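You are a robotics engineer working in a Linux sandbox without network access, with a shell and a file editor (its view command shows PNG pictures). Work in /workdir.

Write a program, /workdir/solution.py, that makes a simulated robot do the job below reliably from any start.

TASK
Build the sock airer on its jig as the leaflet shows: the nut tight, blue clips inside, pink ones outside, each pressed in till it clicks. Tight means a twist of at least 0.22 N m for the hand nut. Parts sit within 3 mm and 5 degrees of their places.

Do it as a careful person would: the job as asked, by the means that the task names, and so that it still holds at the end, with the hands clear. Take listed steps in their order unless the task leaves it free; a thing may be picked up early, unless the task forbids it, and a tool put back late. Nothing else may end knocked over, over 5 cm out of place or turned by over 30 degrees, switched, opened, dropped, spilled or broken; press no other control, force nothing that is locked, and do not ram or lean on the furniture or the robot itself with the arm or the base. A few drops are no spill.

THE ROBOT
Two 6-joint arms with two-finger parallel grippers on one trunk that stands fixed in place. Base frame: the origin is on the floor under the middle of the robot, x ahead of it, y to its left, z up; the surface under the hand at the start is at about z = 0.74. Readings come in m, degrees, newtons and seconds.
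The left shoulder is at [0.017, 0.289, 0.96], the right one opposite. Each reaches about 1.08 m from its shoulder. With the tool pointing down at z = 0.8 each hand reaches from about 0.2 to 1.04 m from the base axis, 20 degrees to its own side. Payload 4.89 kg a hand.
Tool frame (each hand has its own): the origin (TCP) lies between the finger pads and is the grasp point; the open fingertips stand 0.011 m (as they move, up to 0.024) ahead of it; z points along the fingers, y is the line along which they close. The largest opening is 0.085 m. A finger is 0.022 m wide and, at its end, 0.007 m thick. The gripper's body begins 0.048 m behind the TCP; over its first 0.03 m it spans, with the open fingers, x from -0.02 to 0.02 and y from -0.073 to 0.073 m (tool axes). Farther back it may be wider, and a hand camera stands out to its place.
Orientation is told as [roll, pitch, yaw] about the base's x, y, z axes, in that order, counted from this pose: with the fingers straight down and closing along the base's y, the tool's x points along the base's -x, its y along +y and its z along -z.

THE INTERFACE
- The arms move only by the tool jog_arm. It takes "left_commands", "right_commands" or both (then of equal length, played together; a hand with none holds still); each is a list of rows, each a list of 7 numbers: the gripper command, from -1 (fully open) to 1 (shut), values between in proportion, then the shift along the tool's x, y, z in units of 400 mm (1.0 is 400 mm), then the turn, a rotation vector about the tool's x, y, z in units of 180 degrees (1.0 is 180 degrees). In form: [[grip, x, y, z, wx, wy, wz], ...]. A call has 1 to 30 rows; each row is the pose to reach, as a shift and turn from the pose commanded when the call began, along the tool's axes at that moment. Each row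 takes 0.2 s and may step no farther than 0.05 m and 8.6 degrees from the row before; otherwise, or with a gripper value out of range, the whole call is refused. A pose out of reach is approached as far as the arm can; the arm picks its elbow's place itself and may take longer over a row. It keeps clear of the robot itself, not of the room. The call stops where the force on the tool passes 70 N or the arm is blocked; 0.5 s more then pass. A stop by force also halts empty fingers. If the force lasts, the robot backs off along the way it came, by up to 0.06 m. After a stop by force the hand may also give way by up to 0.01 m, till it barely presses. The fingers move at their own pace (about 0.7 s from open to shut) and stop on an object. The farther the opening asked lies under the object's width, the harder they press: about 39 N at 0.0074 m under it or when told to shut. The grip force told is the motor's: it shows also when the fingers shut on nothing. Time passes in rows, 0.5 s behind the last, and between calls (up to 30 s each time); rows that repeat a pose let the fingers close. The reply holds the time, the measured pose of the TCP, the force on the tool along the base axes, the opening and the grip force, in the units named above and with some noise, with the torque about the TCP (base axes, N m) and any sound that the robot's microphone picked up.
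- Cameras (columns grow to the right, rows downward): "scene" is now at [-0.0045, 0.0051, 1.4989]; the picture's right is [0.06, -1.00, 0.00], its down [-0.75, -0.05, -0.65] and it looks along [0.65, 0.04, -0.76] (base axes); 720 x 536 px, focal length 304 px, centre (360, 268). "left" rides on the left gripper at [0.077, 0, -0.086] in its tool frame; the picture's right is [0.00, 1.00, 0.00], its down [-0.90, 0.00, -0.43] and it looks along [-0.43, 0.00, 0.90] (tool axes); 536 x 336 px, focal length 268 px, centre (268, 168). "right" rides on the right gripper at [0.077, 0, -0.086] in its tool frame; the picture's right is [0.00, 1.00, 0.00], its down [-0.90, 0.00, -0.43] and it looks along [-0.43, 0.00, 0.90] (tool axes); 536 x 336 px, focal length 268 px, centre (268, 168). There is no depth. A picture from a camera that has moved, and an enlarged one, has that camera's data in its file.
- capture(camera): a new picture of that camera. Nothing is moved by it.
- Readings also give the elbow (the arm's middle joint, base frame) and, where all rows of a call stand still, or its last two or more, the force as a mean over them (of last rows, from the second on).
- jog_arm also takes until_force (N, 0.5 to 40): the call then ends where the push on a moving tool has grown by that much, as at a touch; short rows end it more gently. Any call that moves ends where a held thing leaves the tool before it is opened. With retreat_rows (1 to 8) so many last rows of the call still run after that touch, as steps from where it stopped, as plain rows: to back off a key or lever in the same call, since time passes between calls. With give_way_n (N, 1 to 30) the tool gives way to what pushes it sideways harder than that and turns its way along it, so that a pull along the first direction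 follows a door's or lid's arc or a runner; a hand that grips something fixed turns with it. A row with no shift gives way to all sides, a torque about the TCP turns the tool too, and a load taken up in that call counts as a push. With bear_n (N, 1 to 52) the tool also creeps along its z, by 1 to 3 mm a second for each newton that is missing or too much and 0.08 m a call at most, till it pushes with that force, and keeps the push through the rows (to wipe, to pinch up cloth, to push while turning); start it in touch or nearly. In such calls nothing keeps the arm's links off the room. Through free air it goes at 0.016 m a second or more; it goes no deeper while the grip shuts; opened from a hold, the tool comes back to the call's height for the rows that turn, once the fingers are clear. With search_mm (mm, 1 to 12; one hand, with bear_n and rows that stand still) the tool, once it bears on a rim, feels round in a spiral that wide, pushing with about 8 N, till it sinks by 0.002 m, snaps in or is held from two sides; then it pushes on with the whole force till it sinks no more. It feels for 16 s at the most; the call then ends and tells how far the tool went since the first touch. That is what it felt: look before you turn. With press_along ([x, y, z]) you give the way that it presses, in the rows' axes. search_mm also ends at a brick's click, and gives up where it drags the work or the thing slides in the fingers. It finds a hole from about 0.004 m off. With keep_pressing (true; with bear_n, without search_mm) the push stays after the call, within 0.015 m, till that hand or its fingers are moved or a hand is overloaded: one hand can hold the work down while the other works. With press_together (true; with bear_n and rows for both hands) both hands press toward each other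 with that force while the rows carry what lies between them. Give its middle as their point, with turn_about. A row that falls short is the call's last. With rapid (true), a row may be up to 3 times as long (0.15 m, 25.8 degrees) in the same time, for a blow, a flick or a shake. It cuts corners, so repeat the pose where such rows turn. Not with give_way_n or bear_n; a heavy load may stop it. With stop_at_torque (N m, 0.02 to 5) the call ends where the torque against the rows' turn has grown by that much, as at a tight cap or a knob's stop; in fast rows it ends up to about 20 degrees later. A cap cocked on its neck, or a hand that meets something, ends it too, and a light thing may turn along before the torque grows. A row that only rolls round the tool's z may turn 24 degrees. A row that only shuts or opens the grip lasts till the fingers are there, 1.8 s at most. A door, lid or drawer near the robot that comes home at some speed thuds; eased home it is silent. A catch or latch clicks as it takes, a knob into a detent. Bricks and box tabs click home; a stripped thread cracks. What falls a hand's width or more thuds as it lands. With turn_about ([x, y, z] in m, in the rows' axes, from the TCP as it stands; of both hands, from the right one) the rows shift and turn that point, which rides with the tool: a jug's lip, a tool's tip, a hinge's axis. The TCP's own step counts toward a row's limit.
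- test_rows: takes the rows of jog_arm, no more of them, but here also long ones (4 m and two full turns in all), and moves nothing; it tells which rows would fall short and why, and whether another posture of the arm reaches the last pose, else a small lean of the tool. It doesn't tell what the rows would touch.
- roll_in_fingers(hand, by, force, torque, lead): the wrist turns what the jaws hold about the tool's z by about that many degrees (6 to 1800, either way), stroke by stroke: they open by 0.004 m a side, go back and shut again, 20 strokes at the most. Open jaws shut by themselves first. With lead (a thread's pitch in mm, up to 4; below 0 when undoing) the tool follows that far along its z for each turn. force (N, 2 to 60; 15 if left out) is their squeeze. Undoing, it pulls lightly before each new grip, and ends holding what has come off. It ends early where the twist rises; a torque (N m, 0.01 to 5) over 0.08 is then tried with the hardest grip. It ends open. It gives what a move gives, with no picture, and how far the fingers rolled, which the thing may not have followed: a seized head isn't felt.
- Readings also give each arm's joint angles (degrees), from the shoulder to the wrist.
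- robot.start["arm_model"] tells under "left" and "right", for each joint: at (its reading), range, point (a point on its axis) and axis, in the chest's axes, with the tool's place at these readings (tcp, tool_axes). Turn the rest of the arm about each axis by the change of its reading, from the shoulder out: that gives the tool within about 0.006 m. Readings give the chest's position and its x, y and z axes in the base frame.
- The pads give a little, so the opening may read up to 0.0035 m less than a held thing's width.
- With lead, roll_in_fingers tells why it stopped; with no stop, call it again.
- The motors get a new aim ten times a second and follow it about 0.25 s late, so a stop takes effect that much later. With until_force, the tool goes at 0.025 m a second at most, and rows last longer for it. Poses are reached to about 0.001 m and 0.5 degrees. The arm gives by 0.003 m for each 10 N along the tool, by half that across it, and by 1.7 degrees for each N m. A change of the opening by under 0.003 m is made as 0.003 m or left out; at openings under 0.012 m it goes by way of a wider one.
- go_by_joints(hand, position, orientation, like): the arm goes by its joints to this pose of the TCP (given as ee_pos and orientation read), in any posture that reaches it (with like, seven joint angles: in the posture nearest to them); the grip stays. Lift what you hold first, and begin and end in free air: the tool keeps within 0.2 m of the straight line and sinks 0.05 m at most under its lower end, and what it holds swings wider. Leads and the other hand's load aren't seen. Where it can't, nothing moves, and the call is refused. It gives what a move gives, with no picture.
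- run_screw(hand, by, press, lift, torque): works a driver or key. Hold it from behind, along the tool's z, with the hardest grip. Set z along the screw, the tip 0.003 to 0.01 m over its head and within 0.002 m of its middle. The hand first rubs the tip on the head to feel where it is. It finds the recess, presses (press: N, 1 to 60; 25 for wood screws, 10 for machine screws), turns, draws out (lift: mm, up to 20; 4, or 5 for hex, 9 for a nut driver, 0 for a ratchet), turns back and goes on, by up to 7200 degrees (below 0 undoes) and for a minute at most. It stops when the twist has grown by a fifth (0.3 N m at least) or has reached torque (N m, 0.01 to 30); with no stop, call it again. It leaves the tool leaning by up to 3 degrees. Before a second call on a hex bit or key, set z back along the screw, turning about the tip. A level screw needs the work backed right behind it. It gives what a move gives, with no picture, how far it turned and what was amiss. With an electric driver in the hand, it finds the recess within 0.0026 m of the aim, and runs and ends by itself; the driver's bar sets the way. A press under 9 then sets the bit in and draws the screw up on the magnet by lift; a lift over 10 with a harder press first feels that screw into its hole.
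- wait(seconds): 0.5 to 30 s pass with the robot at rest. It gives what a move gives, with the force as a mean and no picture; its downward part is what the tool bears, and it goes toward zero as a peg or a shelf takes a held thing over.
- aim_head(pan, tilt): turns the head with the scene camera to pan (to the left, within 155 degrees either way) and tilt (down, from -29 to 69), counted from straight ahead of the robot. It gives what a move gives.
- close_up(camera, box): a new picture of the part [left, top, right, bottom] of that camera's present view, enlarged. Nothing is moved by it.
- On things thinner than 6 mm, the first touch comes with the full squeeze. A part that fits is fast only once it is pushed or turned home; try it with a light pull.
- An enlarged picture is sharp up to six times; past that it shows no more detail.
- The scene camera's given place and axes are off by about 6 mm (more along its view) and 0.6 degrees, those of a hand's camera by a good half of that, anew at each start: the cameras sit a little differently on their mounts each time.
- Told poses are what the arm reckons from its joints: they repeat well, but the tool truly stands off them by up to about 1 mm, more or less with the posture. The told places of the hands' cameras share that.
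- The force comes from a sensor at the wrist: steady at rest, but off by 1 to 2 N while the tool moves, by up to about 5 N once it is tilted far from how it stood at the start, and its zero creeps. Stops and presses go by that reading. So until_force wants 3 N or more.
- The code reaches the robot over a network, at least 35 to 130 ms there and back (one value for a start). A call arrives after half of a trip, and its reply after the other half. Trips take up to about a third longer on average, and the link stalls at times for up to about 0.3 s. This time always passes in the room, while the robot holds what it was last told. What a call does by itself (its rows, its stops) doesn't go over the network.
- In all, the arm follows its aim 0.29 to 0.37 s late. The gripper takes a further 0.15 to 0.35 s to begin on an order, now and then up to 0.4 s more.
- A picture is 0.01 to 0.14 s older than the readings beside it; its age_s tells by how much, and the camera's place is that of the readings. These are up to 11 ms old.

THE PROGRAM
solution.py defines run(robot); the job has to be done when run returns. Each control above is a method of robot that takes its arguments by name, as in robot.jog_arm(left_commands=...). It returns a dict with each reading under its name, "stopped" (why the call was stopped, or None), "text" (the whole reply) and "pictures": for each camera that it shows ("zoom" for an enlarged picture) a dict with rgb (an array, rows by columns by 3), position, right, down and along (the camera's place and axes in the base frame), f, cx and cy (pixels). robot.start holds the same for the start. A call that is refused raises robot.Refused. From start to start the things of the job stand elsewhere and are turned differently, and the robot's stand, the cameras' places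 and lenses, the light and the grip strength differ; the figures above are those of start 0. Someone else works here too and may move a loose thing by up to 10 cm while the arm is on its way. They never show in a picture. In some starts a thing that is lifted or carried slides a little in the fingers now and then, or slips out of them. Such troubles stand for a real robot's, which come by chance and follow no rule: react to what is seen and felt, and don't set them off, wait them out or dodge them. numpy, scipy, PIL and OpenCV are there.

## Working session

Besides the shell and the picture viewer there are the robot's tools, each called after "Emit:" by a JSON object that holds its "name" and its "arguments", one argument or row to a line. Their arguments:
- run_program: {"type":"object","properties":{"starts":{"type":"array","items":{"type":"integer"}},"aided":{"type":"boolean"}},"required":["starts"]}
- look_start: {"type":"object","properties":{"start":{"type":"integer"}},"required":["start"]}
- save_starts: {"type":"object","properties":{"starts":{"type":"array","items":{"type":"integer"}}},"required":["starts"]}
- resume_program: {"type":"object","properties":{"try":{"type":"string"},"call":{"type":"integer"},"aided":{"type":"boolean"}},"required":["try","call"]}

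Start 0 reads:
t: 0.0
left_ee_pos: [0.5473, 0.1199, 1.1031]
left_orientation: [0.0, 0.1, 0.0]
left_ft_force: [0.0, 0.0, 0.0]
left_wrist_torque: [0.0, 0.0, 0.0]
left_grip_width: 0.0853
left_finger_force: 0.0
left_joint angles: [18.0, 8.9, 0.0, 86.1, 95.0, 89.9, 18.0]
left_elbow: [0.1208, 0.3929, 1.38]
right_ee_pos: [0.6291, -0.3534, 1.0406]
right_orientation: [0.0, -0.1, 0.0]
right_ft_force: [0.0, 0.0, 0.0]
right_wrist_torque: [0.0, 0.0, 0.0]
right_grip_width: 0.0853
right_finger_force: 0.0
right_joint angles: [-6.8, 10.4, 0.0, 93.7, 104.2, 90.0, -6.8]
right_elbow: [0.1371, -0.422, 1.3778]
chest position: [0.0, -0.0002, 0.96]
chest axes: [[1.0, -0.0002, 0.0], [0.0002, 1.0, 0.0], [0.0, 0.0, 1.0]]
head pan, tilt: [3.6, 49.1]
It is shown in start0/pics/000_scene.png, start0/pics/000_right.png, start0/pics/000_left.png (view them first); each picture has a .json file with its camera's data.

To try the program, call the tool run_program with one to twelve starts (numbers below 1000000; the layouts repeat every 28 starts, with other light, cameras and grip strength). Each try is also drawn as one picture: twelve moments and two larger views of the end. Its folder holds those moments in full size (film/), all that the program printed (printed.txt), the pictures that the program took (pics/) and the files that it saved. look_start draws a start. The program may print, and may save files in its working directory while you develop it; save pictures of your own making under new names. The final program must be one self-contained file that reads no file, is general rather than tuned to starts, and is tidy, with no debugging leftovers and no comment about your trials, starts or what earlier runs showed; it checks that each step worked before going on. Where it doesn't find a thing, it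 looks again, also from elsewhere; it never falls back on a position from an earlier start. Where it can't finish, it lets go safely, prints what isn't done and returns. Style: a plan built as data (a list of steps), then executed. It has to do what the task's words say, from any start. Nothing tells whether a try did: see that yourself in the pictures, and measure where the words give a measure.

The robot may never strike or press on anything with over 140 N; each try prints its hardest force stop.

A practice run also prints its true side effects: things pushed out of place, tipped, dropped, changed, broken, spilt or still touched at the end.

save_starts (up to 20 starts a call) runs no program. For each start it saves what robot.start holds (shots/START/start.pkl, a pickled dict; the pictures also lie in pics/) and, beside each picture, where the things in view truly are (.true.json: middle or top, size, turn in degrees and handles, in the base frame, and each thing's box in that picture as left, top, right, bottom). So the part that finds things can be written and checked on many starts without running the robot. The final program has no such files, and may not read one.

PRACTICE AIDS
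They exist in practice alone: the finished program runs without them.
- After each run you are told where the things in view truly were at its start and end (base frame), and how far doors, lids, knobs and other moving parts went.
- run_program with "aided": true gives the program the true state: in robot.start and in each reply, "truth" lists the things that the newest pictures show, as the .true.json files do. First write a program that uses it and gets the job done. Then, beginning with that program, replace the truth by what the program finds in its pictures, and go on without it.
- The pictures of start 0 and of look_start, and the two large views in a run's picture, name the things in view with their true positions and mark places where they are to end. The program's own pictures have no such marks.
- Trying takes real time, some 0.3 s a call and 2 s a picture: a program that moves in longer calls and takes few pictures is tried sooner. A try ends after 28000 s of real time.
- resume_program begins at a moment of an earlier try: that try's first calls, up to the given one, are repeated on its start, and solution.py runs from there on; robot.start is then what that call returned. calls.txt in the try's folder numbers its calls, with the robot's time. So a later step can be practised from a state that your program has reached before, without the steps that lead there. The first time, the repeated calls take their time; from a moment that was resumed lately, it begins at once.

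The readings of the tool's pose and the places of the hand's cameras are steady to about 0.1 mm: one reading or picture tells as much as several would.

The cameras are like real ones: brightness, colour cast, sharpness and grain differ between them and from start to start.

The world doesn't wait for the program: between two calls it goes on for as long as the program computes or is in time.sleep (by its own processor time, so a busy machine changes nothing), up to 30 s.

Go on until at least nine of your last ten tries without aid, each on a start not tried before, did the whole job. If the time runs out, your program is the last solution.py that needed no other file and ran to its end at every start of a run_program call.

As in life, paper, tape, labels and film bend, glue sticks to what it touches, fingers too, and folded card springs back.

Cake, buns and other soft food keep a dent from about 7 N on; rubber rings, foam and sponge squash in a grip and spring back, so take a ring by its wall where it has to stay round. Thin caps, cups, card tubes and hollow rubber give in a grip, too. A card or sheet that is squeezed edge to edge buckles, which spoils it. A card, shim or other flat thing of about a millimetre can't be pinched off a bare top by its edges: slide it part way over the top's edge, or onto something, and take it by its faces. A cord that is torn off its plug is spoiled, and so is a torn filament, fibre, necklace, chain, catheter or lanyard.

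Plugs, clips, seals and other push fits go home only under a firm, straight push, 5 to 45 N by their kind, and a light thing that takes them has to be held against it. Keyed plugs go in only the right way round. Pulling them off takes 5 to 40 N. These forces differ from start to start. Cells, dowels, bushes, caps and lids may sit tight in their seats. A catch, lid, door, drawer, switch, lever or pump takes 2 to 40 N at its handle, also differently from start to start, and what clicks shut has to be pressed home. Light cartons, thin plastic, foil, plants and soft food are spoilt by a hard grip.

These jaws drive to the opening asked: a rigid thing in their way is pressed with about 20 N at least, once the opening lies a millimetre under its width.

```bash
cd /workdir; ls -laR . | head -50; cat start0/pics/*.json
```

```text
.:
total 16
drwxr-xr-x  4 agent agent 4096 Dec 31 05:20 .
drwxr-xr-x 22 root  root  4096 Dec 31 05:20 ..
drwxr-xr-x  2 agent agent 4096 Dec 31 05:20 pics
drwxr-xr-x  3 agent agent 4096 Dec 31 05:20 start0

./pics:
total 8
drwxr-xr-x 2 agent agent 4096 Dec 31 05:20 .
drwxr-xr-x 4 agent agent 4096 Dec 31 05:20 ..

./start0:
total 12
drwxr-xr-x 3 agent agent 4096 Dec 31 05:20 .
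drwxr-xr-x 4 agent agent 4096 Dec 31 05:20 ..
drwxr-xr-x 2 agent agent 4096 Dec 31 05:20 pics

./start0/pics:
total 1004
drwxr-xr-x 2 agent agent   4096 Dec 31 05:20 .
drwxr-xr-x 3 agent agent   4096 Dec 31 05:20 ..
-rw-r--r-- 1 agent agent    197 Jan  1  1970 000_left.json
-rw-r--r-- 1 agent agent 206270 Jan  1  1970 000_left.png
-rw-r--r-- 1 agent agent    197 Jan  1  1970 000_right.json
-rw-r--r-- 1 agent agent 269140 Jan  1  1970 000_right.png
-rw-r--r-- 1 agent agent    198 Jan  1  1970 000_scene.json
-rw-r--r-- 1 agent agent 525696 Jan  1  1970 000_scene.png
{"position": [0.4707, 0.1203, 1.1894], "right": [-0.0007, 1.0, -0.0016], "down": [0.9033, 0.0013, 0.4289], "along": [0.4289, -0.0011, -0.9033], "f": 267.8, "cx": 268.0, "cy": 168.0, "age_s": 0.053}{"position": [0.5526, -0.3534, 1.1258], "right": [-0.0009, 1.0, -0.0016], "down": [0.9023, 0.0015, 0.4311], "along": [0.4311, -0.001, -0.9023], "f": 267.8, "cx": 268.0, "cy": 168.0, "age_s": 0.049}{"position": [-0.0045, 0.0051, 1.4989], "right": [0.0619, -0.9981, 0.0], "down": [-0.7543, -0.0468, -0.6548], "along": [0.6536, 0.0405, -0.7558], "f": 303.5, "cx": 360.0, "cy": 268.0, "age_s": 0.02}
```

View /workdir/start0/pics/000_scene.png

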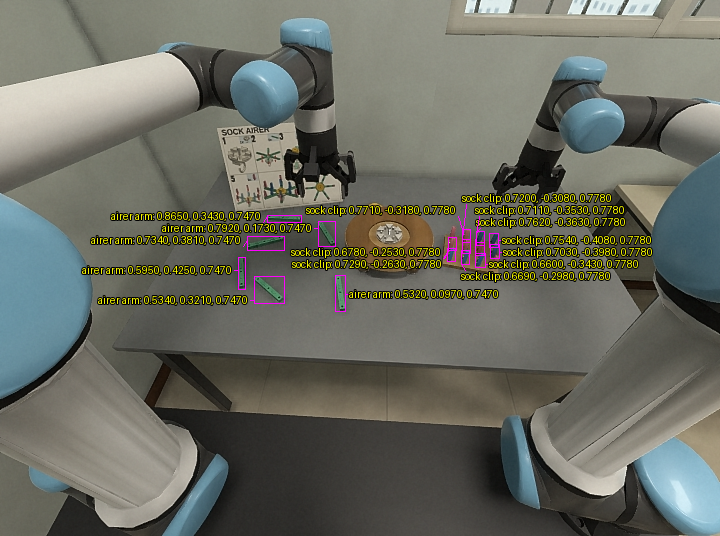

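View /workdir/start0/pics/000_right.png

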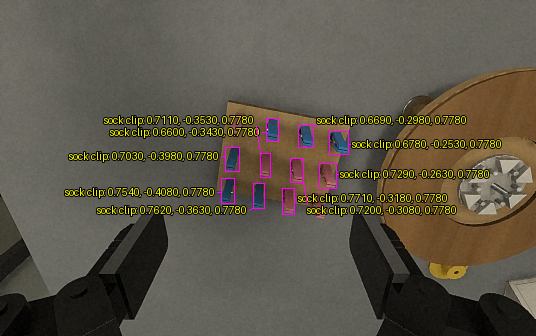

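View /workdir/start0/pics/000_left.png

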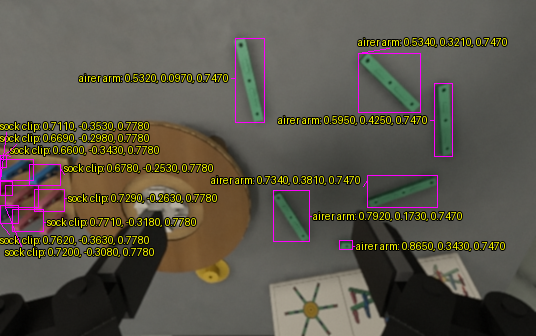

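Emit:
{"name": "save_starts", "arguments": {
  "starts": [0,1,2,3,4,5,6,7,8,9,10,11,12,13]
}}

```text
shots/0: start.pkl, pics/000_scene.true.json, pics/000_right.true.json, pics/000_left.true.json
shots/1: start.pkl, pics/000_scene.true.json, pics/000_right.true.json, pics/000_left.true.json
shots/2: start.pkl, pics/000_scene.true.json, pics/000_right.true.json, pics/000_left.true.json
shots/3: start.pkl, pics/000_scene.true.json, pics/000_right.true.json, pics/000_left.true.json
shots/4: start.pkl, pics/000_scene.true.json, pics/000_right.true.json, pics/000_left.true.json
shots/5: start.pkl, pics/000_scene.true.json, pics/000_right.true.json, pics/000_left.true.json
shots/6: start.pkl, pics/000_scene.true.json, pics/000_right.true.json, pics/000_left.true.json
shots/7: start.pkl, pics/000_scene.true.json, pics/000_right.true.json, pics/000_left.true.json
shots/8: start.pkl, pics/000_scene.true.json, pics/000_right.true.json, pics/000_left.true.json
shots/9: start.pkl, pics/000_scene.true.json, pics/000_right.true.json, pics/000_left.true.json
shots/10: start.pkl, pics/000_scene.true.json, pics/000_right.true.json, pics/000_left.true.json
shots/11: start.pkl, pics/000_scene.true.json, pics/000_right.true.json, pics/000_left.true.json
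shots/12: start.pkl, pics/000_scene.true.json, pics/000_right.true.json, pics/000_left.true.json
shots/13: start.pkl, pics/000_scene.true.json, pics/000_right.true.json, pics/000_left.true.json
```

```bash
cd /workdir; ls shots/0 shots/0/pics; python3 -c "
import json
for c in ['scene','right','left']:
    d=json.load(open(f'shots/0/pics/000_{c}.true.json'))
    print(c,type(d))
    if isinstance(d,dict):
        for k,v in d.items():
            if isinstance(v,list):
                for x in v: print(k,x)
            else: print(k,v)
    else:
        for x in d: print(x)
import pickle
s=pickle.load(open('shots/0/start.pkl','rb'))
for k,v in s.items():
    if k!='pictures': print(k,':',v)
"; nproc; free -g; python3 -V; pip list 2>/dev/null
```

```text
shots/0:
pics
start.pkl

shots/0/pics:
000_left.json
000_left.png
000_left.true.json
000_right.json
000_right.png
000_right.true.json
000_scene.json
000_scene.png
000_scene.true.json
scene <class 'dict'>
time_s 0.0
things {'name': 'airer arm', 'centre': [0.532, 0.097, 0.747], 'size': [0.126, 0.016, 0.015], 'yaw': 12.0, 'tilt': 0, 'foot_top_z': [0.74, 0.754], 'box': [335, 275, 345, 311]}
things {'name': 'airer arm', 'centre': [0.534, 0.321, 0.747], 'size': [0.126, 0.016, 0.015], 'yaw': 52.0, 'tilt': 0, 'foot_top_z': [0.74, 0.754], 'box': [254, 276, 284, 303]}
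things {'name': 'airer arm', 'centre': [0.792, 0.173, 0.747], 'size': [0.126, 0.016, 0.015], 'yaw': 30.0, 'tilt': 0, 'foot_top_z': [0.74, 0.754], 'box': [318, 221, 335, 246]}
things {'name': 'airer arm', 'centre': [0.595, 0.425, 0.747], 'size': [0.126, 0.016, 0.015], 'yaw': 19.0, 'tilt': 0, 'foot_top_z': [0.74, 0.754], 'box': [238, 257, 245, 289]}
things {'name': 'airer arm', 'centre': [0.734, 0.381, 0.747], 'size': [0.126, 0.016, 0.015], 'yaw': -66.0, 'tilt': 0, 'foot_top_z': [0.74, 0.754], 'box': [247, 236, 284, 250]}
things {'name': 'airer arm', 'centre': [0.865, 0.343, 0.747], 'size': [0.126, 0.016, 0.015], 'yaw': -91.0, 'tilt': 0, 'foot_top_z': [0.74, 0.754], 'box': [267, 215, 301, 222]}
things {'name': 'sock clip', 'centre': [0.754, -0.408, 0.778], 'size': [0.021, 0.013, 0.063], 'yaw': -11.0, 'tilt': 0, 'foot_top_z': [0.747, 0.81], 'box': [489, 233, 498, 247]}
things {'name': 'sock clip', 'centre': [0.703, -0.398, 0.778], 'size': [0.021, 0.013, 0.063], 'yaw': -11.0, 'tilt': 0, 'foot_top_z': [0.747, 0.81], 'box': [490, 244, 499, 258]}
things {'name': 'sock clip', 'centre': [0.66, -0.343, 0.778], 'size': [0.021, 0.013, 0.063], 'yaw': -11.0, 'tilt': 0, 'foot_top_z': [0.747, 0.81], 'box': [475, 253, 485, 267]}
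things {'name': 'sock clip', 'centre': [0.762, -0.363, 0.778], 'size': [0.021, 0.013, 0.063], 'yaw': -11.0, 'tilt': 0, 'foot_top_z': [0.747, 0.81], 'box': [476, 231, 484, 245]}
things {'name': 'sock clip', 'centre': [0.678, -0.253, 0.778], 'size': [0.021, 0.013, 0.063], 'yaw': -11.0, 'tilt': 0, 'foot_top_z': [0.747, 0.81], 'box': [447, 248, 455, 261]}
things {'name': 'sock clip', 'centre': [0.669, -0.298, 0.778], 'size': [0.021, 0.013, 0.063], 'yaw': -11.0, 'tilt': 0, 'foot_top_z': [0.747, 0.81], 'box': [461, 250, 469, 264]}
things {'name': 'sock clip', 'centre': [0.729, -0.263, 0.778], 'size': [0.021, 0.013, 0.063], 'yaw': -11.0, 'tilt': 0, 'foot_top_z': [0.747, 0.81], 'box': [448, 237, 456, 250]}
things {'name': 'sock clip', 'centre': [0.711, -0.353, 0.778], 'size': [0.021, 0.013, 0.063], 'yaw': -11.0, 'tilt': 0, 'foot_top_z': [0.747, 0.81], 'box': [475, 242, 484, 255]}
things {'name': 'sock clip', 'centre': [0.771, -0.318, 0.778], 'size': [0.021, 0.013, 0.063], 'yaw': -11.0, 'tilt': 0, 'foot_top_z': [0.747, 0.81], 'box': [462, 229, 470, 242]}
things {'name': 'sock clip', 'centre': [0.72, -0.308, 0.778], 'size': [0.021, 0.013, 0.063], 'yaw': -11.0, 'tilt': 0, 'foot_top_z': [0.747, 0.81], 'box': [462, 239, 470, 253]}
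right <class 'dict'>
time_s 0.0
things {'name': 'airer arm', 'centre': [0.532, 0.097, 0.747], 'size': [0.126, 0.016, 0.015], 'yaw': 12.0, 'tilt': 0, 'foot_top_z': [0.74, 0.754]}
things {'name': 'airer arm', 'centre': [0.534, 0.321, 0.747], 'size': [0.126, 0.016, 0.015], 'yaw': 52.0, 'tilt': 0, 'foot_top_z': [0.74, 0.754]}
things {'name': 'airer arm', 'centre': [0.792, 0.173, 0.747], 'size': [0.126, 0.016, 0.015], 'yaw': 30.0, 'tilt': 0, 'foot_top_z': [0.74, 0.754]}
things {'name': 'airer arm', 'centre': [0.595, 0.425, 0.747], 'size': [0.126, 0.016, 0.015], 'yaw': 19.0, 'tilt': 0, 'foot_top_z': [0.74, 0.754]}
things {'name': 'airer arm', 'centre': [0.734, 0.381, 0.747], 'size': [0.126, 0.016, 0.015], 'yaw': -66.0, 'tilt': 0, 'foot_top_z': [0.74, 0.754]}
things {'name': 'airer arm', 'centre': [0.865, 0.343, 0.747], 'size': [0.126, 0.016, 0.015], 'yaw': -91.0, 'tilt': 0, 'foot_top_z': [0.74, 0.754]}
things {'name': 'sock clip', 'centre': [0.754, -0.408, 0.778], 'size': [0.021, 0.013, 0.063], 'yaw': -11.0, 'tilt': 0, 'foot_top_z': [0.747, 0.81], 'box': [221, 178, 234, 203]}
things {'name': 'sock clip', 'centre': [0.703, -0.398, 0.778], 'size': [0.021, 0.013, 0.063], 'yaw': -11.0, 'tilt': 0, 'foot_top_z': [0.747, 0.81], 'box': [225, 147, 239, 171]}
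things {'name': 'sock clip', 'centre': [0.66, -0.343, 0.778], 'size': [0.021, 0.013, 0.063], 'yaw': -11.0, 'tilt': 0, 'foot_top_z': [0.747, 0.81], 'box': [266, 118, 278, 141]}
things {'name': 'sock clip', 'centre': [0.762, -0.363, 0.778], 'size': [0.021, 0.013, 0.063], 'yaw': -11.0, 'tilt': 0, 'foot_top_z': [0.747, 0.81], 'box': [253, 183, 264, 208]}
things {'name': 'sock clip', 'centre': [0.678, -0.253, 0.778], 'size': [0.021, 0.013, 0.063], 'yaw': -11.0, 'tilt': 0, 'foot_top_z': [0.747, 0.81], 'box': [329, 131, 348, 154]}
things {'name': 'sock clip', 'centre': [0.669, -0.298, 0.778], 'size': [0.021, 0.013, 0.063], 'yaw': -11.0, 'tilt': 0, 'foot_top_z': [0.747, 0.81], 'box': [298, 125, 313, 147]}
things {'name': 'sock clip', 'centre': [0.729, -0.263, 0.778], 'size': [0.021, 0.013, 0.063], 'yaw': -11.0, 'tilt': 0, 'foot_top_z': [0.747, 0.81], 'box': [319, 163, 336, 188]}
things {'name': 'sock clip', 'centre': [0.711, -0.353, 0.778], 'size': [0.021, 0.013, 0.063], 'yaw': -11.0, 'tilt': 0, 'foot_top_z': [0.747, 0.81], 'box': [260, 153, 270, 177]}
things {'name': 'sock clip', 'centre': [0.771, -0.318, 0.778], 'size': [0.021, 0.013, 0.063], 'yaw': -11.0, 'tilt': 0, 'foot_top_z': [0.747, 0.81], 'box': [282, 188, 294, 214]}
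things {'name': 'sock clip', 'centre': [0.72, -0.308, 0.778], 'size': [0.021, 0.013, 0.063], 'yaw': -11.0, 'tilt': 0, 'foot_top_z': [0.747, 0.81], 'box': [290, 158, 303, 182]}
left <class 'dict'>
time_s 0.0
things {'name': 'airer arm', 'centre': [0.532, 0.097, 0.747], 'size': [0.126, 0.016, 0.015], 'yaw': 12.0, 'tilt': 0, 'foot_top_z': [0.74, 0.754], 'box': [235, 38, 264, 122]}
things {'name': 'airer arm', 'centre': [0.534, 0.321, 0.747], 'size': [0.126, 0.016, 0.015], 'yaw': 52.0, 'tilt': 0, 'foot_top_z': [0.74, 0.754], 'box': [358, 53, 420, 112]}
things {'name': 'airer arm', 'centre': [0.792, 0.173, 0.747], 'size': [0.126, 0.016, 0.015], 'yaw': 30.0, 'tilt': 0, 'foot_top_z': [0.74, 0.754], 'box': [273, 190, 309, 241]}
things {'name': 'airer arm', 'centre': [0.595, 0.425, 0.747], 'size': [0.126, 0.016, 0.015], 'yaw': 19.0, 'tilt': 0, 'foot_top_z': [0.74, 0.754], 'box': [434, 83, 452, 156]}
things {'name': 'airer arm', 'centre': [0.734, 0.381, 0.747], 'size': [0.126, 0.016, 0.015], 'yaw': -66.0, 'tilt': 0, 'foot_top_z': [0.74, 0.754], 'box': [367, 175, 437, 207]}
things {'name': 'airer arm', 'centre': [0.865, 0.343, 0.747], 'size': [0.126, 0.016, 0.015], 'yaw': -91.0, 'tilt': 0, 'foot_top_z': [0.74, 0.754], 'box': [339, 240, 352, 249]}
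things {'name': 'sock clip', 'centre': [0.754, -0.408, 0.778], 'size': [0.021, 0.013, 0.063], 'yaw': -11.0, 'tilt': 0, 'foot_top_z': [0.747, 0.81]}
things {'name': 'sock clip', 'centre': [0.703, -0.398, 0.778], 'size': [0.021, 0.013, 0.063], 'yaw': -11.0, 'tilt': 0, 'foot_top_z': [0.747, 0.81]}
things {'name': 'sock clip', 'centre': [0.66, -0.343, 0.778], 'size': [0.021, 0.013, 0.063], 'yaw': -11.0, 'tilt': 0, 'foot_top_z': [0.747, 0.81], 'box': [0, 155, 6, 167]}
things {'name': 'sock clip', 'centre': [0.762, -0.363, 0.778], 'size': [0.021, 0.013, 0.063], 'yaw': -11.0, 'tilt': 0, 'foot_top_z': [0.747, 0.81], 'box': [0, 205, 18, 223]}
things {'name': 'sock clip', 'centre': [0.678, -0.253, 0.778], 'size': [0.021, 0.013, 0.063], 'yaw': -11.0, 'tilt': 0, 'foot_top_z': [0.747, 0.81], 'box': [29, 164, 60, 185]}
things {'name': 'sock clip', 'centre': [0.669, -0.298, 0.778], 'size': [0.021, 0.013, 0.063], 'yaw': -11.0, 'tilt': 0, 'foot_top_z': [0.747, 0.81], 'box': [0, 159, 33, 180]}
things {'name': 'sock clip', 'centre': [0.729, -0.263, 0.778], 'size': [0.021, 0.013, 0.063], 'yaw': -11.0, 'tilt': 0, 'foot_top_z': [0.747, 0.81], 'box': [34, 189, 64, 211]}
things {'name': 'sock clip', 'centre': [0.711, -0.353, 0.778], 'size': [0.021, 0.013, 0.063], 'yaw': -11.0, 'tilt': 0, 'foot_top_z': [0.747, 0.81], 'box': [0, 181, 12, 195]}
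things {'name': 'sock clip', 'centre': [0.771, -0.318, 0.778], 'size': [0.021, 0.013, 0.063], 'yaw': -11.0, 'tilt': 0, 'foot_top_z': [0.747, 0.81], 'box': [12, 209, 43, 231]}
things {'name': 'sock clip', 'centre': [0.72, -0.308, 0.778], 'size': [0.021, 0.013, 0.063], 'yaw': -11.0, 'tilt': 0, 'foot_top_z': [0.747, 0.81], 'box': [5, 185, 38, 207]}
stopped : None
text : t: 0.0
left_ee_pos: [0.5473, 0.1199, 1.1031]
left_orientation: [0.0, 0.1, 0.0]
left_ft_force: [0.0, 0.0, 0.0]
left_wrist_torque: [0.0, 0.0, 0.0]
left_grip_width: 0.0853
left_finger_force: 0.0
left_joint angles: [18.0, 8.9, 0.0, 86.1, 95.0, 89.9, 18.0]
left_elbow: [0.1208, 0.3929, 1.38]
right_ee_pos: [0.6291, -0.3534, 1.0406]
right_orientation: [0.0, -0.1, 0.0]
right_ft_force: [0.0, 0.0, 0.0]
right_wrist_torque: [0.0, 0.0, 0.0]
right_grip_width: 0.0853
right_finger_force: 0.0
right_joint angles: [-6.8, 10.4, 0.0, 93.7, 104.2, 90.0, -6.8]
right_elbow: [0.1371, -0.422, 1.3778]
chest position: [0.0, -0.0002, 0.96]
chest axes: [[1.0, -0.0002, 0.0], [0.0002, 1.0, 0.0], [0.0, 0.0, 1.0]]
head pan, tilt: [3.6, 49.1]
t : 0.0
left_ee_pos : [0.5473, 0.1199, 1.1031]
left_orientation : [0.0, 0.1, 0.0]
left_ft_force : [0.0, 0.0, 0.0]
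left_wrist_torque : [0.0, 0.0, 0.0]
left_grip_width : 0.0853
left_finger_force : 0.0
left_joint angles : [18.0, 8.9, 0.0, 86.1, 95.0, 89.9, 18.0]
left_elbow : [0.1208, 0.3929, 1.38]
right_ee_pos : [0.6291, -0.3534, 1.0406]
right_orientation : [0.0, -0.1, 0.0]
right_ft_force : [0.0, 0.0, 0.0]
right_wrist_torque : [0.0, 0.0, 0.0]
right_grip_width : 0.0853
right_finger_force : 0.0
right_joint angles : [-6.8, 10.4, 0.0, 93.7, 104.2, 90.0, -6.8]
right_elbow : [0.1371, -0.422, 1.3778]
chest position : [0.0, -0.0002, 0.96]
chest axes : [[1.0, -0.0002, 0.0], [0.0002, 1.0, 0.0], [0.0, 0.0, 1.0]]
head pan, tilt : [3.6, 49.1]
arm_model : {'left': {'at': [18.04, 8.95, 0.0, 86.13, 95.01, 89.95, 18.01], 'range': [[-170.0, 170.0], [-95.0, 112.0], [0.0, 0.0], [2.0, 164.0], [-66.0, 273.0], [-170.0, 170.0], [-175.0, 175.0]], 'point': [[0.06, 0.42, 0.0], [0.0173, 0.2888, 0.0], [0.0173, 0.2888, 0.0], [0.1207, 0.3929, 0.4198], [0.4919, 0.2719, 0.3851], [0.4526, 0.1512, 0.3851], [0.5475, 0.1202, 0.285]], 'axis': [[0.0, 0.0, -1.0], [0.3097, 0.9508, 0.0], [0.0, 0.0, 0.0], [0.3097, 0.9508, 0.0], [-0.3097, -0.9508, 0.0], [0.9508, -0.3097, -0.0013], [0.0015, 0.0004, 1.0]], 'slides': [False, False, False, False, False, False, False], 'tcp': [0.5473, 0.1201, 0.143], 'tool_axes': [[-1.0, 0.0006, 0.0015], [0.0006, 1.0, -0.0005], [-0.0015, -0.0004, -1.0]]}, 'right': {'at': [-6.81, 10.43, 0.0, 93.67, 104.16, 90.03, -6.8], 'range': [[-170.0, 170.0], [-95.0, 112.0], [0.0, 0.0], [2.0, 164.0], [-66.0, 273.0], [-170.0, 170.0], [-175.0, 175.0]], 'point': [[0.06, -0.42, 0.0], [0.0764, -0.283, 0.0], [0.0764, -0.283, 0.0], [0.1372, -0.4222, 0.418], [0.5147, -0.4673, 0.3225], [0.5298, -0.3412, 0.3225], [0.6292, -0.3531, 0.2226]], 'axis': [[0.0, 0.0, 1.0], [0.1186, 0.9929, 0.0], [0.0, 0.0, 0.0], [0.1186, 0.9929, 0.0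], [-0.1186, -0.9929, 0.0], [-0.9929, 0.1186, -0.0009], [0.0009, -0.0006, -1.0]], 'slides': [False, False, False, False, False, False, False], 'tcp': [0.6293, -0.3532, 0.0805], 'tool_axes': [[-1.0, 0.0002, -0.0009], [0.0002, 1.0, -0.0006], [0.0009, -0.0006, -1.0]]}}
2
               total        used        free      shared  buff/cache   available
Mem:               3           0           3           0           0           3
Swap:              0           0           0
Python 3.13.15
```

Emit:
{"name": "save_starts", "arguments": {
  "starts": [14,15,16,17,18,19,20,21,22,23,24,25,26,27]
}}

```text
shots/14: start.pkl, pics/000_scene.true.json, pics/000_right.true.json, pics/000_left.true.json
shots/15: start.pkl, pics/000_scene.true.json, pics/000_right.true.json, pics/000_left.true.json
shots/16: start.pkl, pics/000_scene.true.json, pics/000_right.true.json, pics/000_left.true.json
shots/17: start.pkl, pics/000_scene.true.json, pics/000_right.true.json, pics/000_left.true.json
shots/18: start.pkl, pics/000_scene.true.json, pics/000_right.true.json, pics/000_left.true.json
shots/19: start.pkl, pics/000_scene.true.json, pics/000_right.true.json, pics/000_left.true.json
shots/20: start.pkl, pics/000_scene.true.json, pics/000_right.true.json, pics/000_left.true.json
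shots/21: start.pkl, pics/000_scene.true.json, pics/000_right.true.json, pics/000_left.true.json
shots/22: start.pkl, pics/000_scene.true.json, pics/000_right.true.json, pics/000_left.true.json
shots/23: start.pkl, pics/000_scene.true.json, pics/000_right.true.json, pics/000_left.true.json
shots/24: start.pkl, pics/000_scene.true.json, pics/000_right.true.json, pics/000_left.true.json
shots/25: start.pkl, pics/000_scene.true.json, pics/000_right.true.json, pics/000_left.true.json
shots/26: start.pkl, pics/000_scene.true.json, pics/000_right.true.json, pics/000_left.true.json
shots/27: start.pkl, pics/000_scene.true.json, pics/000_right.true.json, pics/000_left.true.json
```

```bash
cd /workdir; mkdir -p tmp; python3 -c "
import cv2,numpy as np,scipy
print(cv2.__version__,np.__version__,scipy.__version__)
for g in range(2):
  ims=[]
  for s in range(g*14,g*14+14):
    im=cv2.imread(f'shots/{s}/pics/000_scene.png')[90:380,100:620].copy()
    cv2.putText(im,str(s),(5,20),0,0.7,(0,255,255),2)
    ims.append(im)
  ims.append(ims[0]*0)
  cv2.imwrite(f'tmp/all{g}.png',np.vstack([np.hstack(ims[i*3:i*3+3]) for i in range(5)]))
"
```

```text
4.12.0 2.3.5 1.16.1
```

View /workdir/tmp/all0.png

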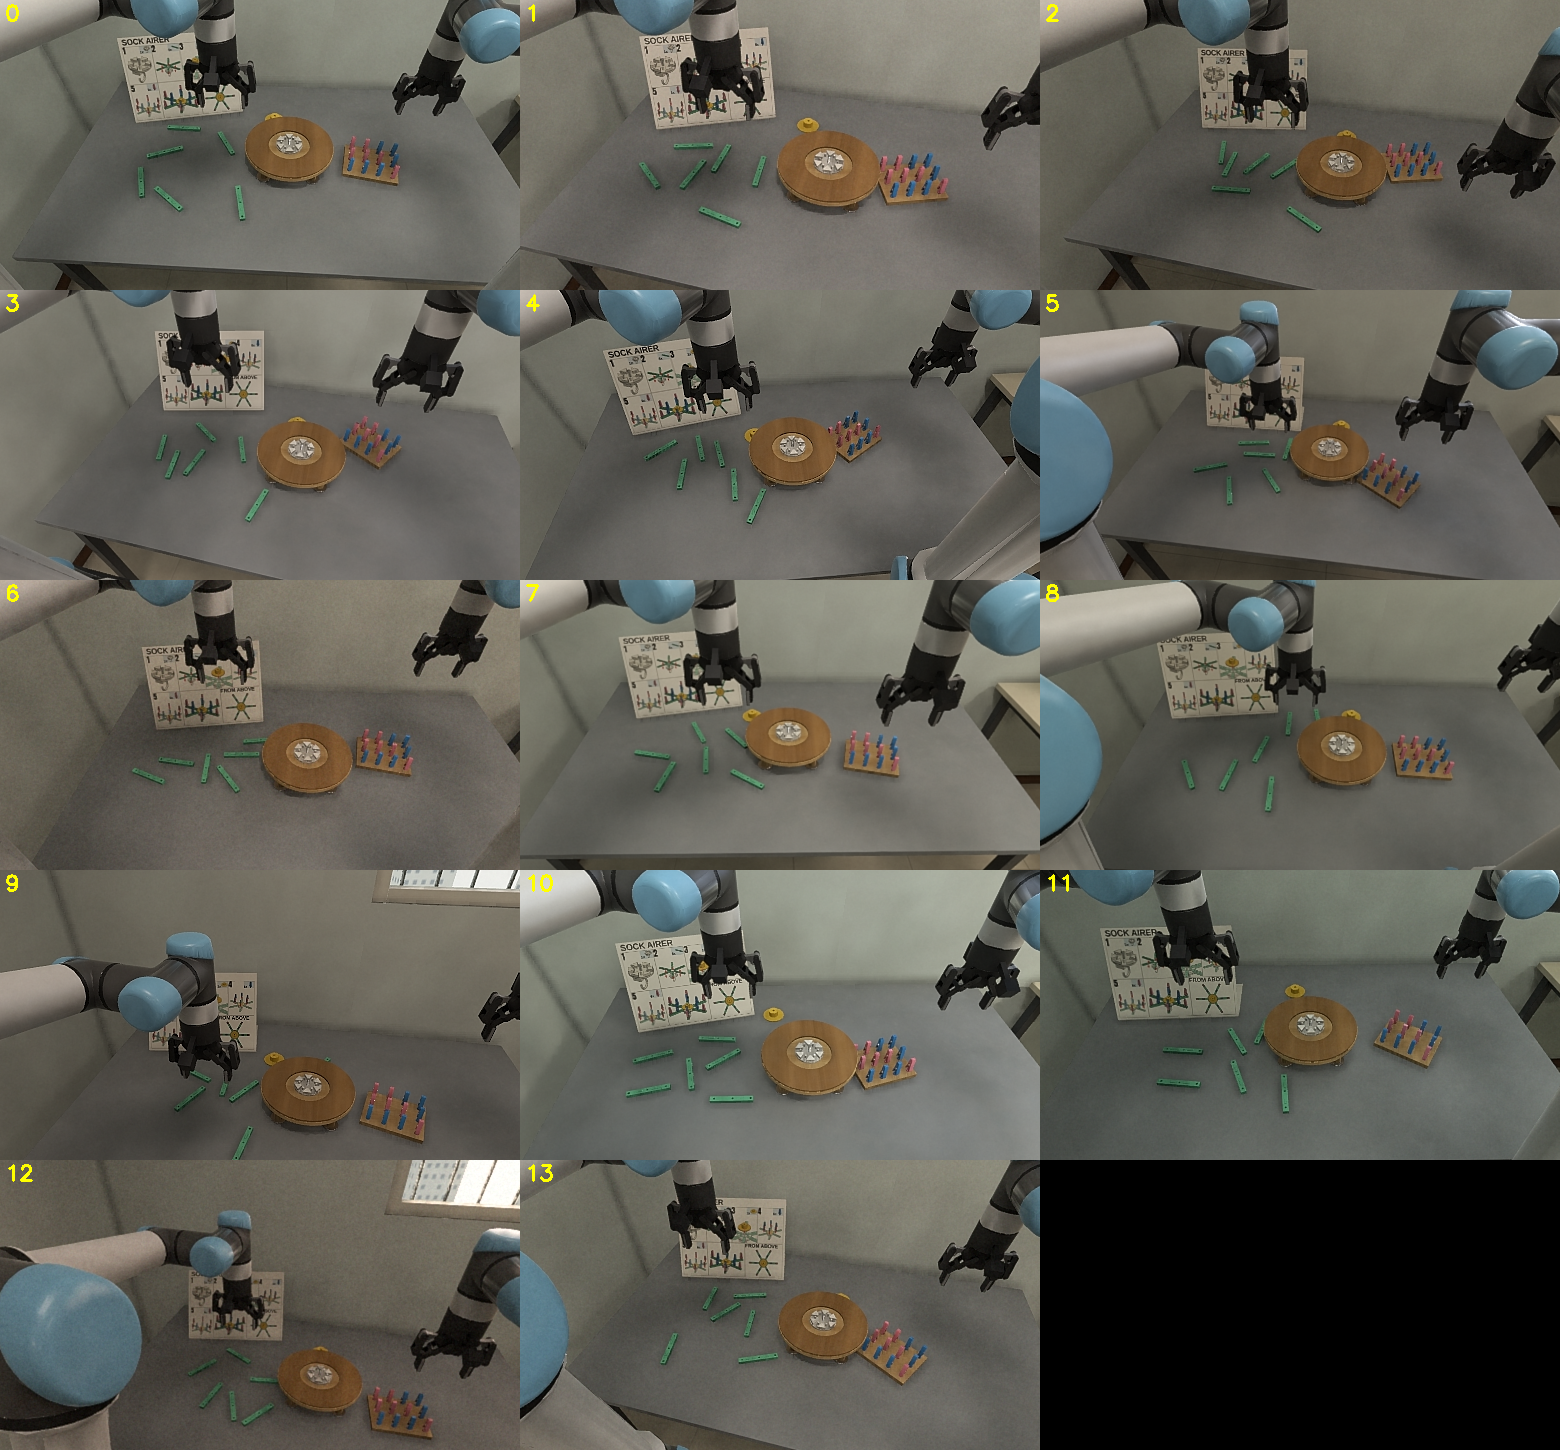

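View /workdir/tmp/all1.png

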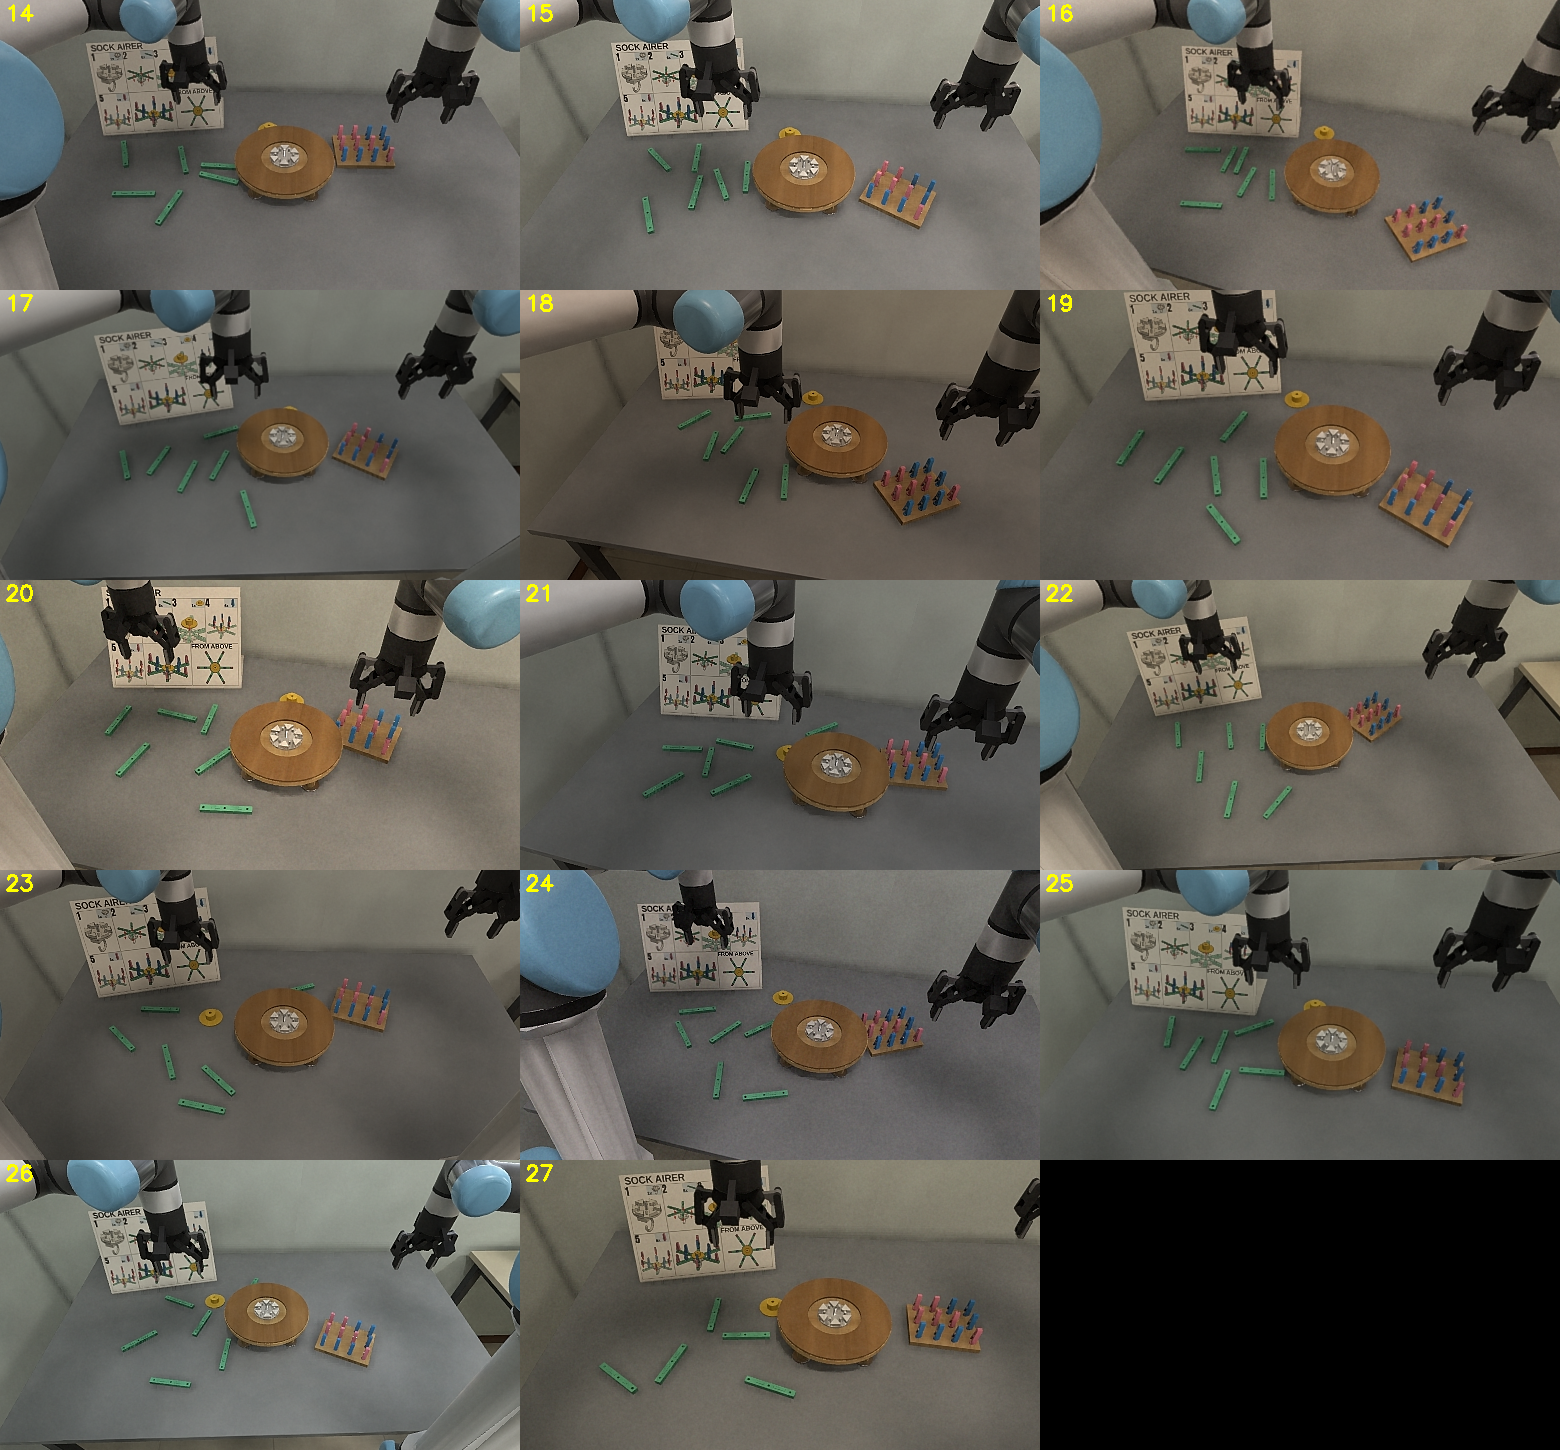

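```bash
cd /workdir; mkdir -p dev; cat > dev/base0.py <<'EOF'
import numpy as np, cv2, pickle
from scipy.spatial.transform import Rotation as Rot
R0 = np.diag([-1.0, 1.0, -1.0])
def rmat(rpy):
    return Rot.from_euler('xyz', rpy, degrees=True).as_matrix() @ R0
def rot(yaw, lean=0.0):
    return Rot.from_euler('xyz', [0, lean, yaw], degrees=True).as_matrix() @ R0
class Hand:
    def __init__(s, robot, name):
        s.robot, s.name = robot, name
        s.r = robot.start
        s.p = np.array(s.r[name+'_ee_pos']); s.R = rmat(s.r[name+'_orientation']); s.g = -1.0
    def sync(s):
        s.p = np.array(s.r[s.name+'_ee_pos']); s.R = rmat(s.r[s.name+'_orientation'])
    def move(s, p=None, R=None, g=None, step=0.04, hold=0, **kw):
        p = s.p if p is None else np.array(p, float); R = s.R if R is None else R
        if g is not None: s.g = g
        while True:
            d = s.R.T @ (p - s.p); w = Rot.from_matrix(s.R.T @ R).as_rotvec()
            n = max(1, int(np.ceil(max(np.linalg.norm(d)/step, np.degrees(np.linalg.norm(w))/8.0))))
            k = min(n, 30 - hold)
            rows = [[s.g, *(d*i/n/0.4), *(w*i/n/np.pi)] for i in range(1, k+1)]
            rows += [rows[-1]]*hold
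            s.r = s.robot.jog_arm(**{s.name+'_commands': [[float(x) for x in r] for r in rows]}, **kw)
            if s.r['stopped']:
                print('STOP', s.r['stopped']); s.sync(); return s.r
            s.p = s.p + s.R @ d*k/n; s.R = s.R @ Rot.from_rotvec(w*k/n).as_matrix()
            if k == n: return s.r
    def show(s, tag=''):
        r=s.r; n=s.name
        print(tag, 't',r['t'], 'cmd', s.p.round(4), 'pos', r[n+'_ee_pos'], r[n+'_orientation'], 'F', r[n+'_ft_force'], 'T', r[n+'_wrist_torque'], 'w', r[n+'_grip_width'], r[n+'_finger_force'], r['stopped'])
def project(pic, P):
    d = np.array(P, float) - np.array(pic['position'])
    z = d @ np.array(pic['along'])
    return np.array([pic['cx'] + pic['f']*(d @ np.array(pic['right']))/z, pic['cy'] + pic['f']*(d @ np.array(pic['down']))/z]).T
EOF
cat dev/base0.py > solution.py; cat >> solution.py <<'EOF'
def run(robot):
    L = Hand(robot,'left'); Rr = Hand(robot,'right')
    r = L.move([0.80,0.34,0.97], rot(0,-50)); L.show()
    print(r['text']); print(r.keys(), r['pictures'].keys())
    r = robot.capture(camera='left'); print(r['text']); print(r.keys(), {k:(v if k!='rgb' else v.shape) for k,v in r['pictures']['left'].items()})
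    L.move([0.45,0.55,1.0], rot(0,0)); L.show()
    r = robot.capture(camera='scene')
    for box in ([210,115,350,220],[215,120,290,176],[275,120,350,176],[220,160,295,216],[275,160,350,216]):
        r = robot.close_up(camera='scene', box=box)
        print(r['text']); print({k:(v if k!='rgb' else v.shape) for k,v in r['pictures']['zoom'].items()})
    for box in ([335,195,445,280],[360,215,420,260],[435,215,515,280]):
        r = robot.close_up(camera='scene', box=box)
    Rr.move([0.66,-0.04,0.98], rot(0,25)); Rr.show()
    robot.capture(camera='right')
    robot.close_up(camera='right', box=[178,112,358,224])
EOF
```

```text
(no output)
```

Emit:
{"name": "run_program", "arguments": {
  "starts": [0],
  "aided": true
}}

```text
start 0: the program ran to its end; ended at 9 s after 15 calls; force stops 0; side effects: none; picture: runs/003_start0/film.png
truly, at the start (base frame, m): airer arm middle [0.532, 0.097, 0.747], turned 12.0 degrees; airer arm middle [0.534, 0.321, 0.747], turned 52.0 degrees; airer arm middle [0.792, 0.173, 0.747], turned 30.0 degrees; airer arm middle [0.595, 0.425, 0.747], turned 19.0 degrees; airer arm middle [0.734, 0.381, 0.747], turned -66.0 degrees; airer arm middle [0.865, 0.343, 0.747], turned -91.0 degrees; sock clip middle [0.754, -0.408, 0.778], turned -11.0 degrees; sock clip middle [0.703, -0.398, 0.778], turned -11.0 degrees; sock clip middle [0.66, -0.343, 0.778], turned -11.0 degrees; sock clip middle [0.762, -0.363, 0.778], turned -11.0 degrees; sock clip middle [0.678, -0.253, 0.778], turned -11.0 degrees; sock clip middle [0.669, -0.298, 0.778], turned -11.0 degrees; sock clip middle [0.729, -0.263, 0.778], turned -11.0 degrees; sock clip middle [0.711, -0.353, 0.778], turned -11.0 degrees; sock clip middle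 [0.771, -0.318, 0.778], turned -11.0 degrees; sock clip middle [0.72, -0.308, 0.778], turned -11.0 degrees
truly, at the end (base frame, m): airer arm middle [0.532, 0.097, 0.747], turned 12.0 degrees; airer arm middle [0.534, 0.321, 0.747], turned 52.0 degrees; airer arm middle [0.792, 0.173, 0.747], turned 30.0 degrees; airer arm middle [0.595, 0.425, 0.747], turned 19.0 degrees; airer arm middle [0.734, 0.381, 0.747], turned -66.0 degrees; airer arm middle [0.865, 0.343, 0.747], turned -91.0 degrees; sock clip middle [0.66, -0.343, 0.778], turned -11.0 degrees; sock clip middle [0.762, -0.363, 0.778], turned -11.0 degrees; sock clip middle [0.678, -0.253, 0.778], turned -11.0 degrees; sock clip middle [0.669, -0.298, 0.778], turned -11.0 degrees; sock clip middle [0.729, -0.263, 0.778], turned -11.0 degrees; sock clip middle [0.711, -0.353, 0.778], turned -11.0 degrees; sock clip middle [0.771, -0.318, 0.778], turned -11.0 degrees; sock clip middle [0.72, -0.308, 0.778], turned -11.0 degrees; sock clip middle [0.78, -0.273, 0.778], turned -11.0 degrees; hand nut middle [0.939, 0.0, 0.752], turned -117.0 degrees
idth', 'left_finger_force', 'left_joint angles', 'left_elbow', 'right_ee_pos', 'right_orientation', 'right_ft_force', 'right_wrist_torque', 'right_grip_width', 'right_finger_force', 'right_joint angles', 'right_elbow', "left joints allow a turn about the tool's z of", 'chest position', 'chest axes', 'head pan, tilt', 'truth', 'pictures']) dict_keys([])
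taken
dict_keys(['stopped', 'text', 'taken', 'truth', 'pictures']) {'position': array([0.6843, 0.3403, 0.9667]), 'right': array([-3.0e-04,  1.0e+00,  2.7e-03]), 'down': array([ 0.2512, -0.0026,  0.968 ]), 'along': array([ 0.968 ,  0.001 , -0.2512]), 'f': 267.8, 'cx': 268.0, 'cy': 168.0, 'age_s': 0.029, 'rgb': (336, 536, 3)}
 t 5.8 cmd [0.45 0.55 1.  ] pos [0.4505, 0.5499, 1.0001] [-0.3, -0.2, -0.2] F [0.7, -0.2, -0.2] T [0.04, 0.11, -0.03] w 0.0853 0.1 None
5.10 times; it has an f, cx and cy of its own
{'position': array([-0.0045,  0.0051,  1.4989]), 'right': array([ 6.220e-02, -9.981e-01, -1.000e-04]), 'down': array([-0.7543, -0.047 , -0.6548]), 'along': array([ 0.6535,  0.0408, -0.7558]), 'f': 1549.3, 'cx': 768.4, 'cy': 781.0, 'age_s': 0.033, 'rgb': (536, 720, 3)}
9.57 times; it has an f, cx and cy of its own
{'position': array([-0.0045,  0.0051,  1.4989]), 'right': array([ 0.0622, -0.9981,  0.    ]), 'down': array([-0.7543, -0.047 , -0.6548]), 'along': array([ 0.6535,  0.0407, -0.7558]), 'f': 2904.9, 'cx': 1388.9, 'cy': 1416.6, 'age_s': 0.022, 'rgb': (536, 720, 3)}
9.57 times; it has an f, cx and cy of its own
{'position': array([-0.0045,  0.0052,  1.4989]), 'right': array([ 0.0622, -0.9981,  0.    ]), 'down': array([-0.7543, -0.047 , -0.6548]), 'along': array([ 0.6535,  0.0407, -0.7558]), 'f': 2904.9, 'cx': 814.6, 'cy': 1416.6, 'age_s': 0.022, 'rgb': (536, 720, 3)}
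9.57 times; it has an f, cx and cy of its own
{'position': array([-0.0045,  0.0051,  1.4989]), 'right': array([ 0.0622, -0.9981,  0.    ]), 'down': array([-0.7543, -0.047 , -0.6548]), 'along': array([ 0.6535,  0.0407, -0.7558]), 'f': 2904.9, 'cx': 1341.1, 'cy': 1033.7, 'age_s': 0.045, 'rgb': (536, 720, 3)}
9.57 times; it has an f, cx and cy of its own
{'position': array([-0.0045,  0.0051,  1.4989]), 'right': array([ 0.0621, -0.9981,  0.    ]), 'down': array([-0.7543, -0.047 , -0.6548]), 'along': array([ 0.6535,  0.0407, -0.7558]), 'f': 2904.9, 'cx': 814.6, 'cy': 1033.7, 'age_s': 0.045, 'rgb': (536, 720, 3)}
 t 9.2 cmd [ 0.66 -0.04  0.98] pos [0.6597, -0.0392, 0.9796] [-0.2, 24.9, 0.2] F [0.3, -0.4, 0.5] T [0.06, -0.04, 0.01] w 0.0853 0.0 None
```

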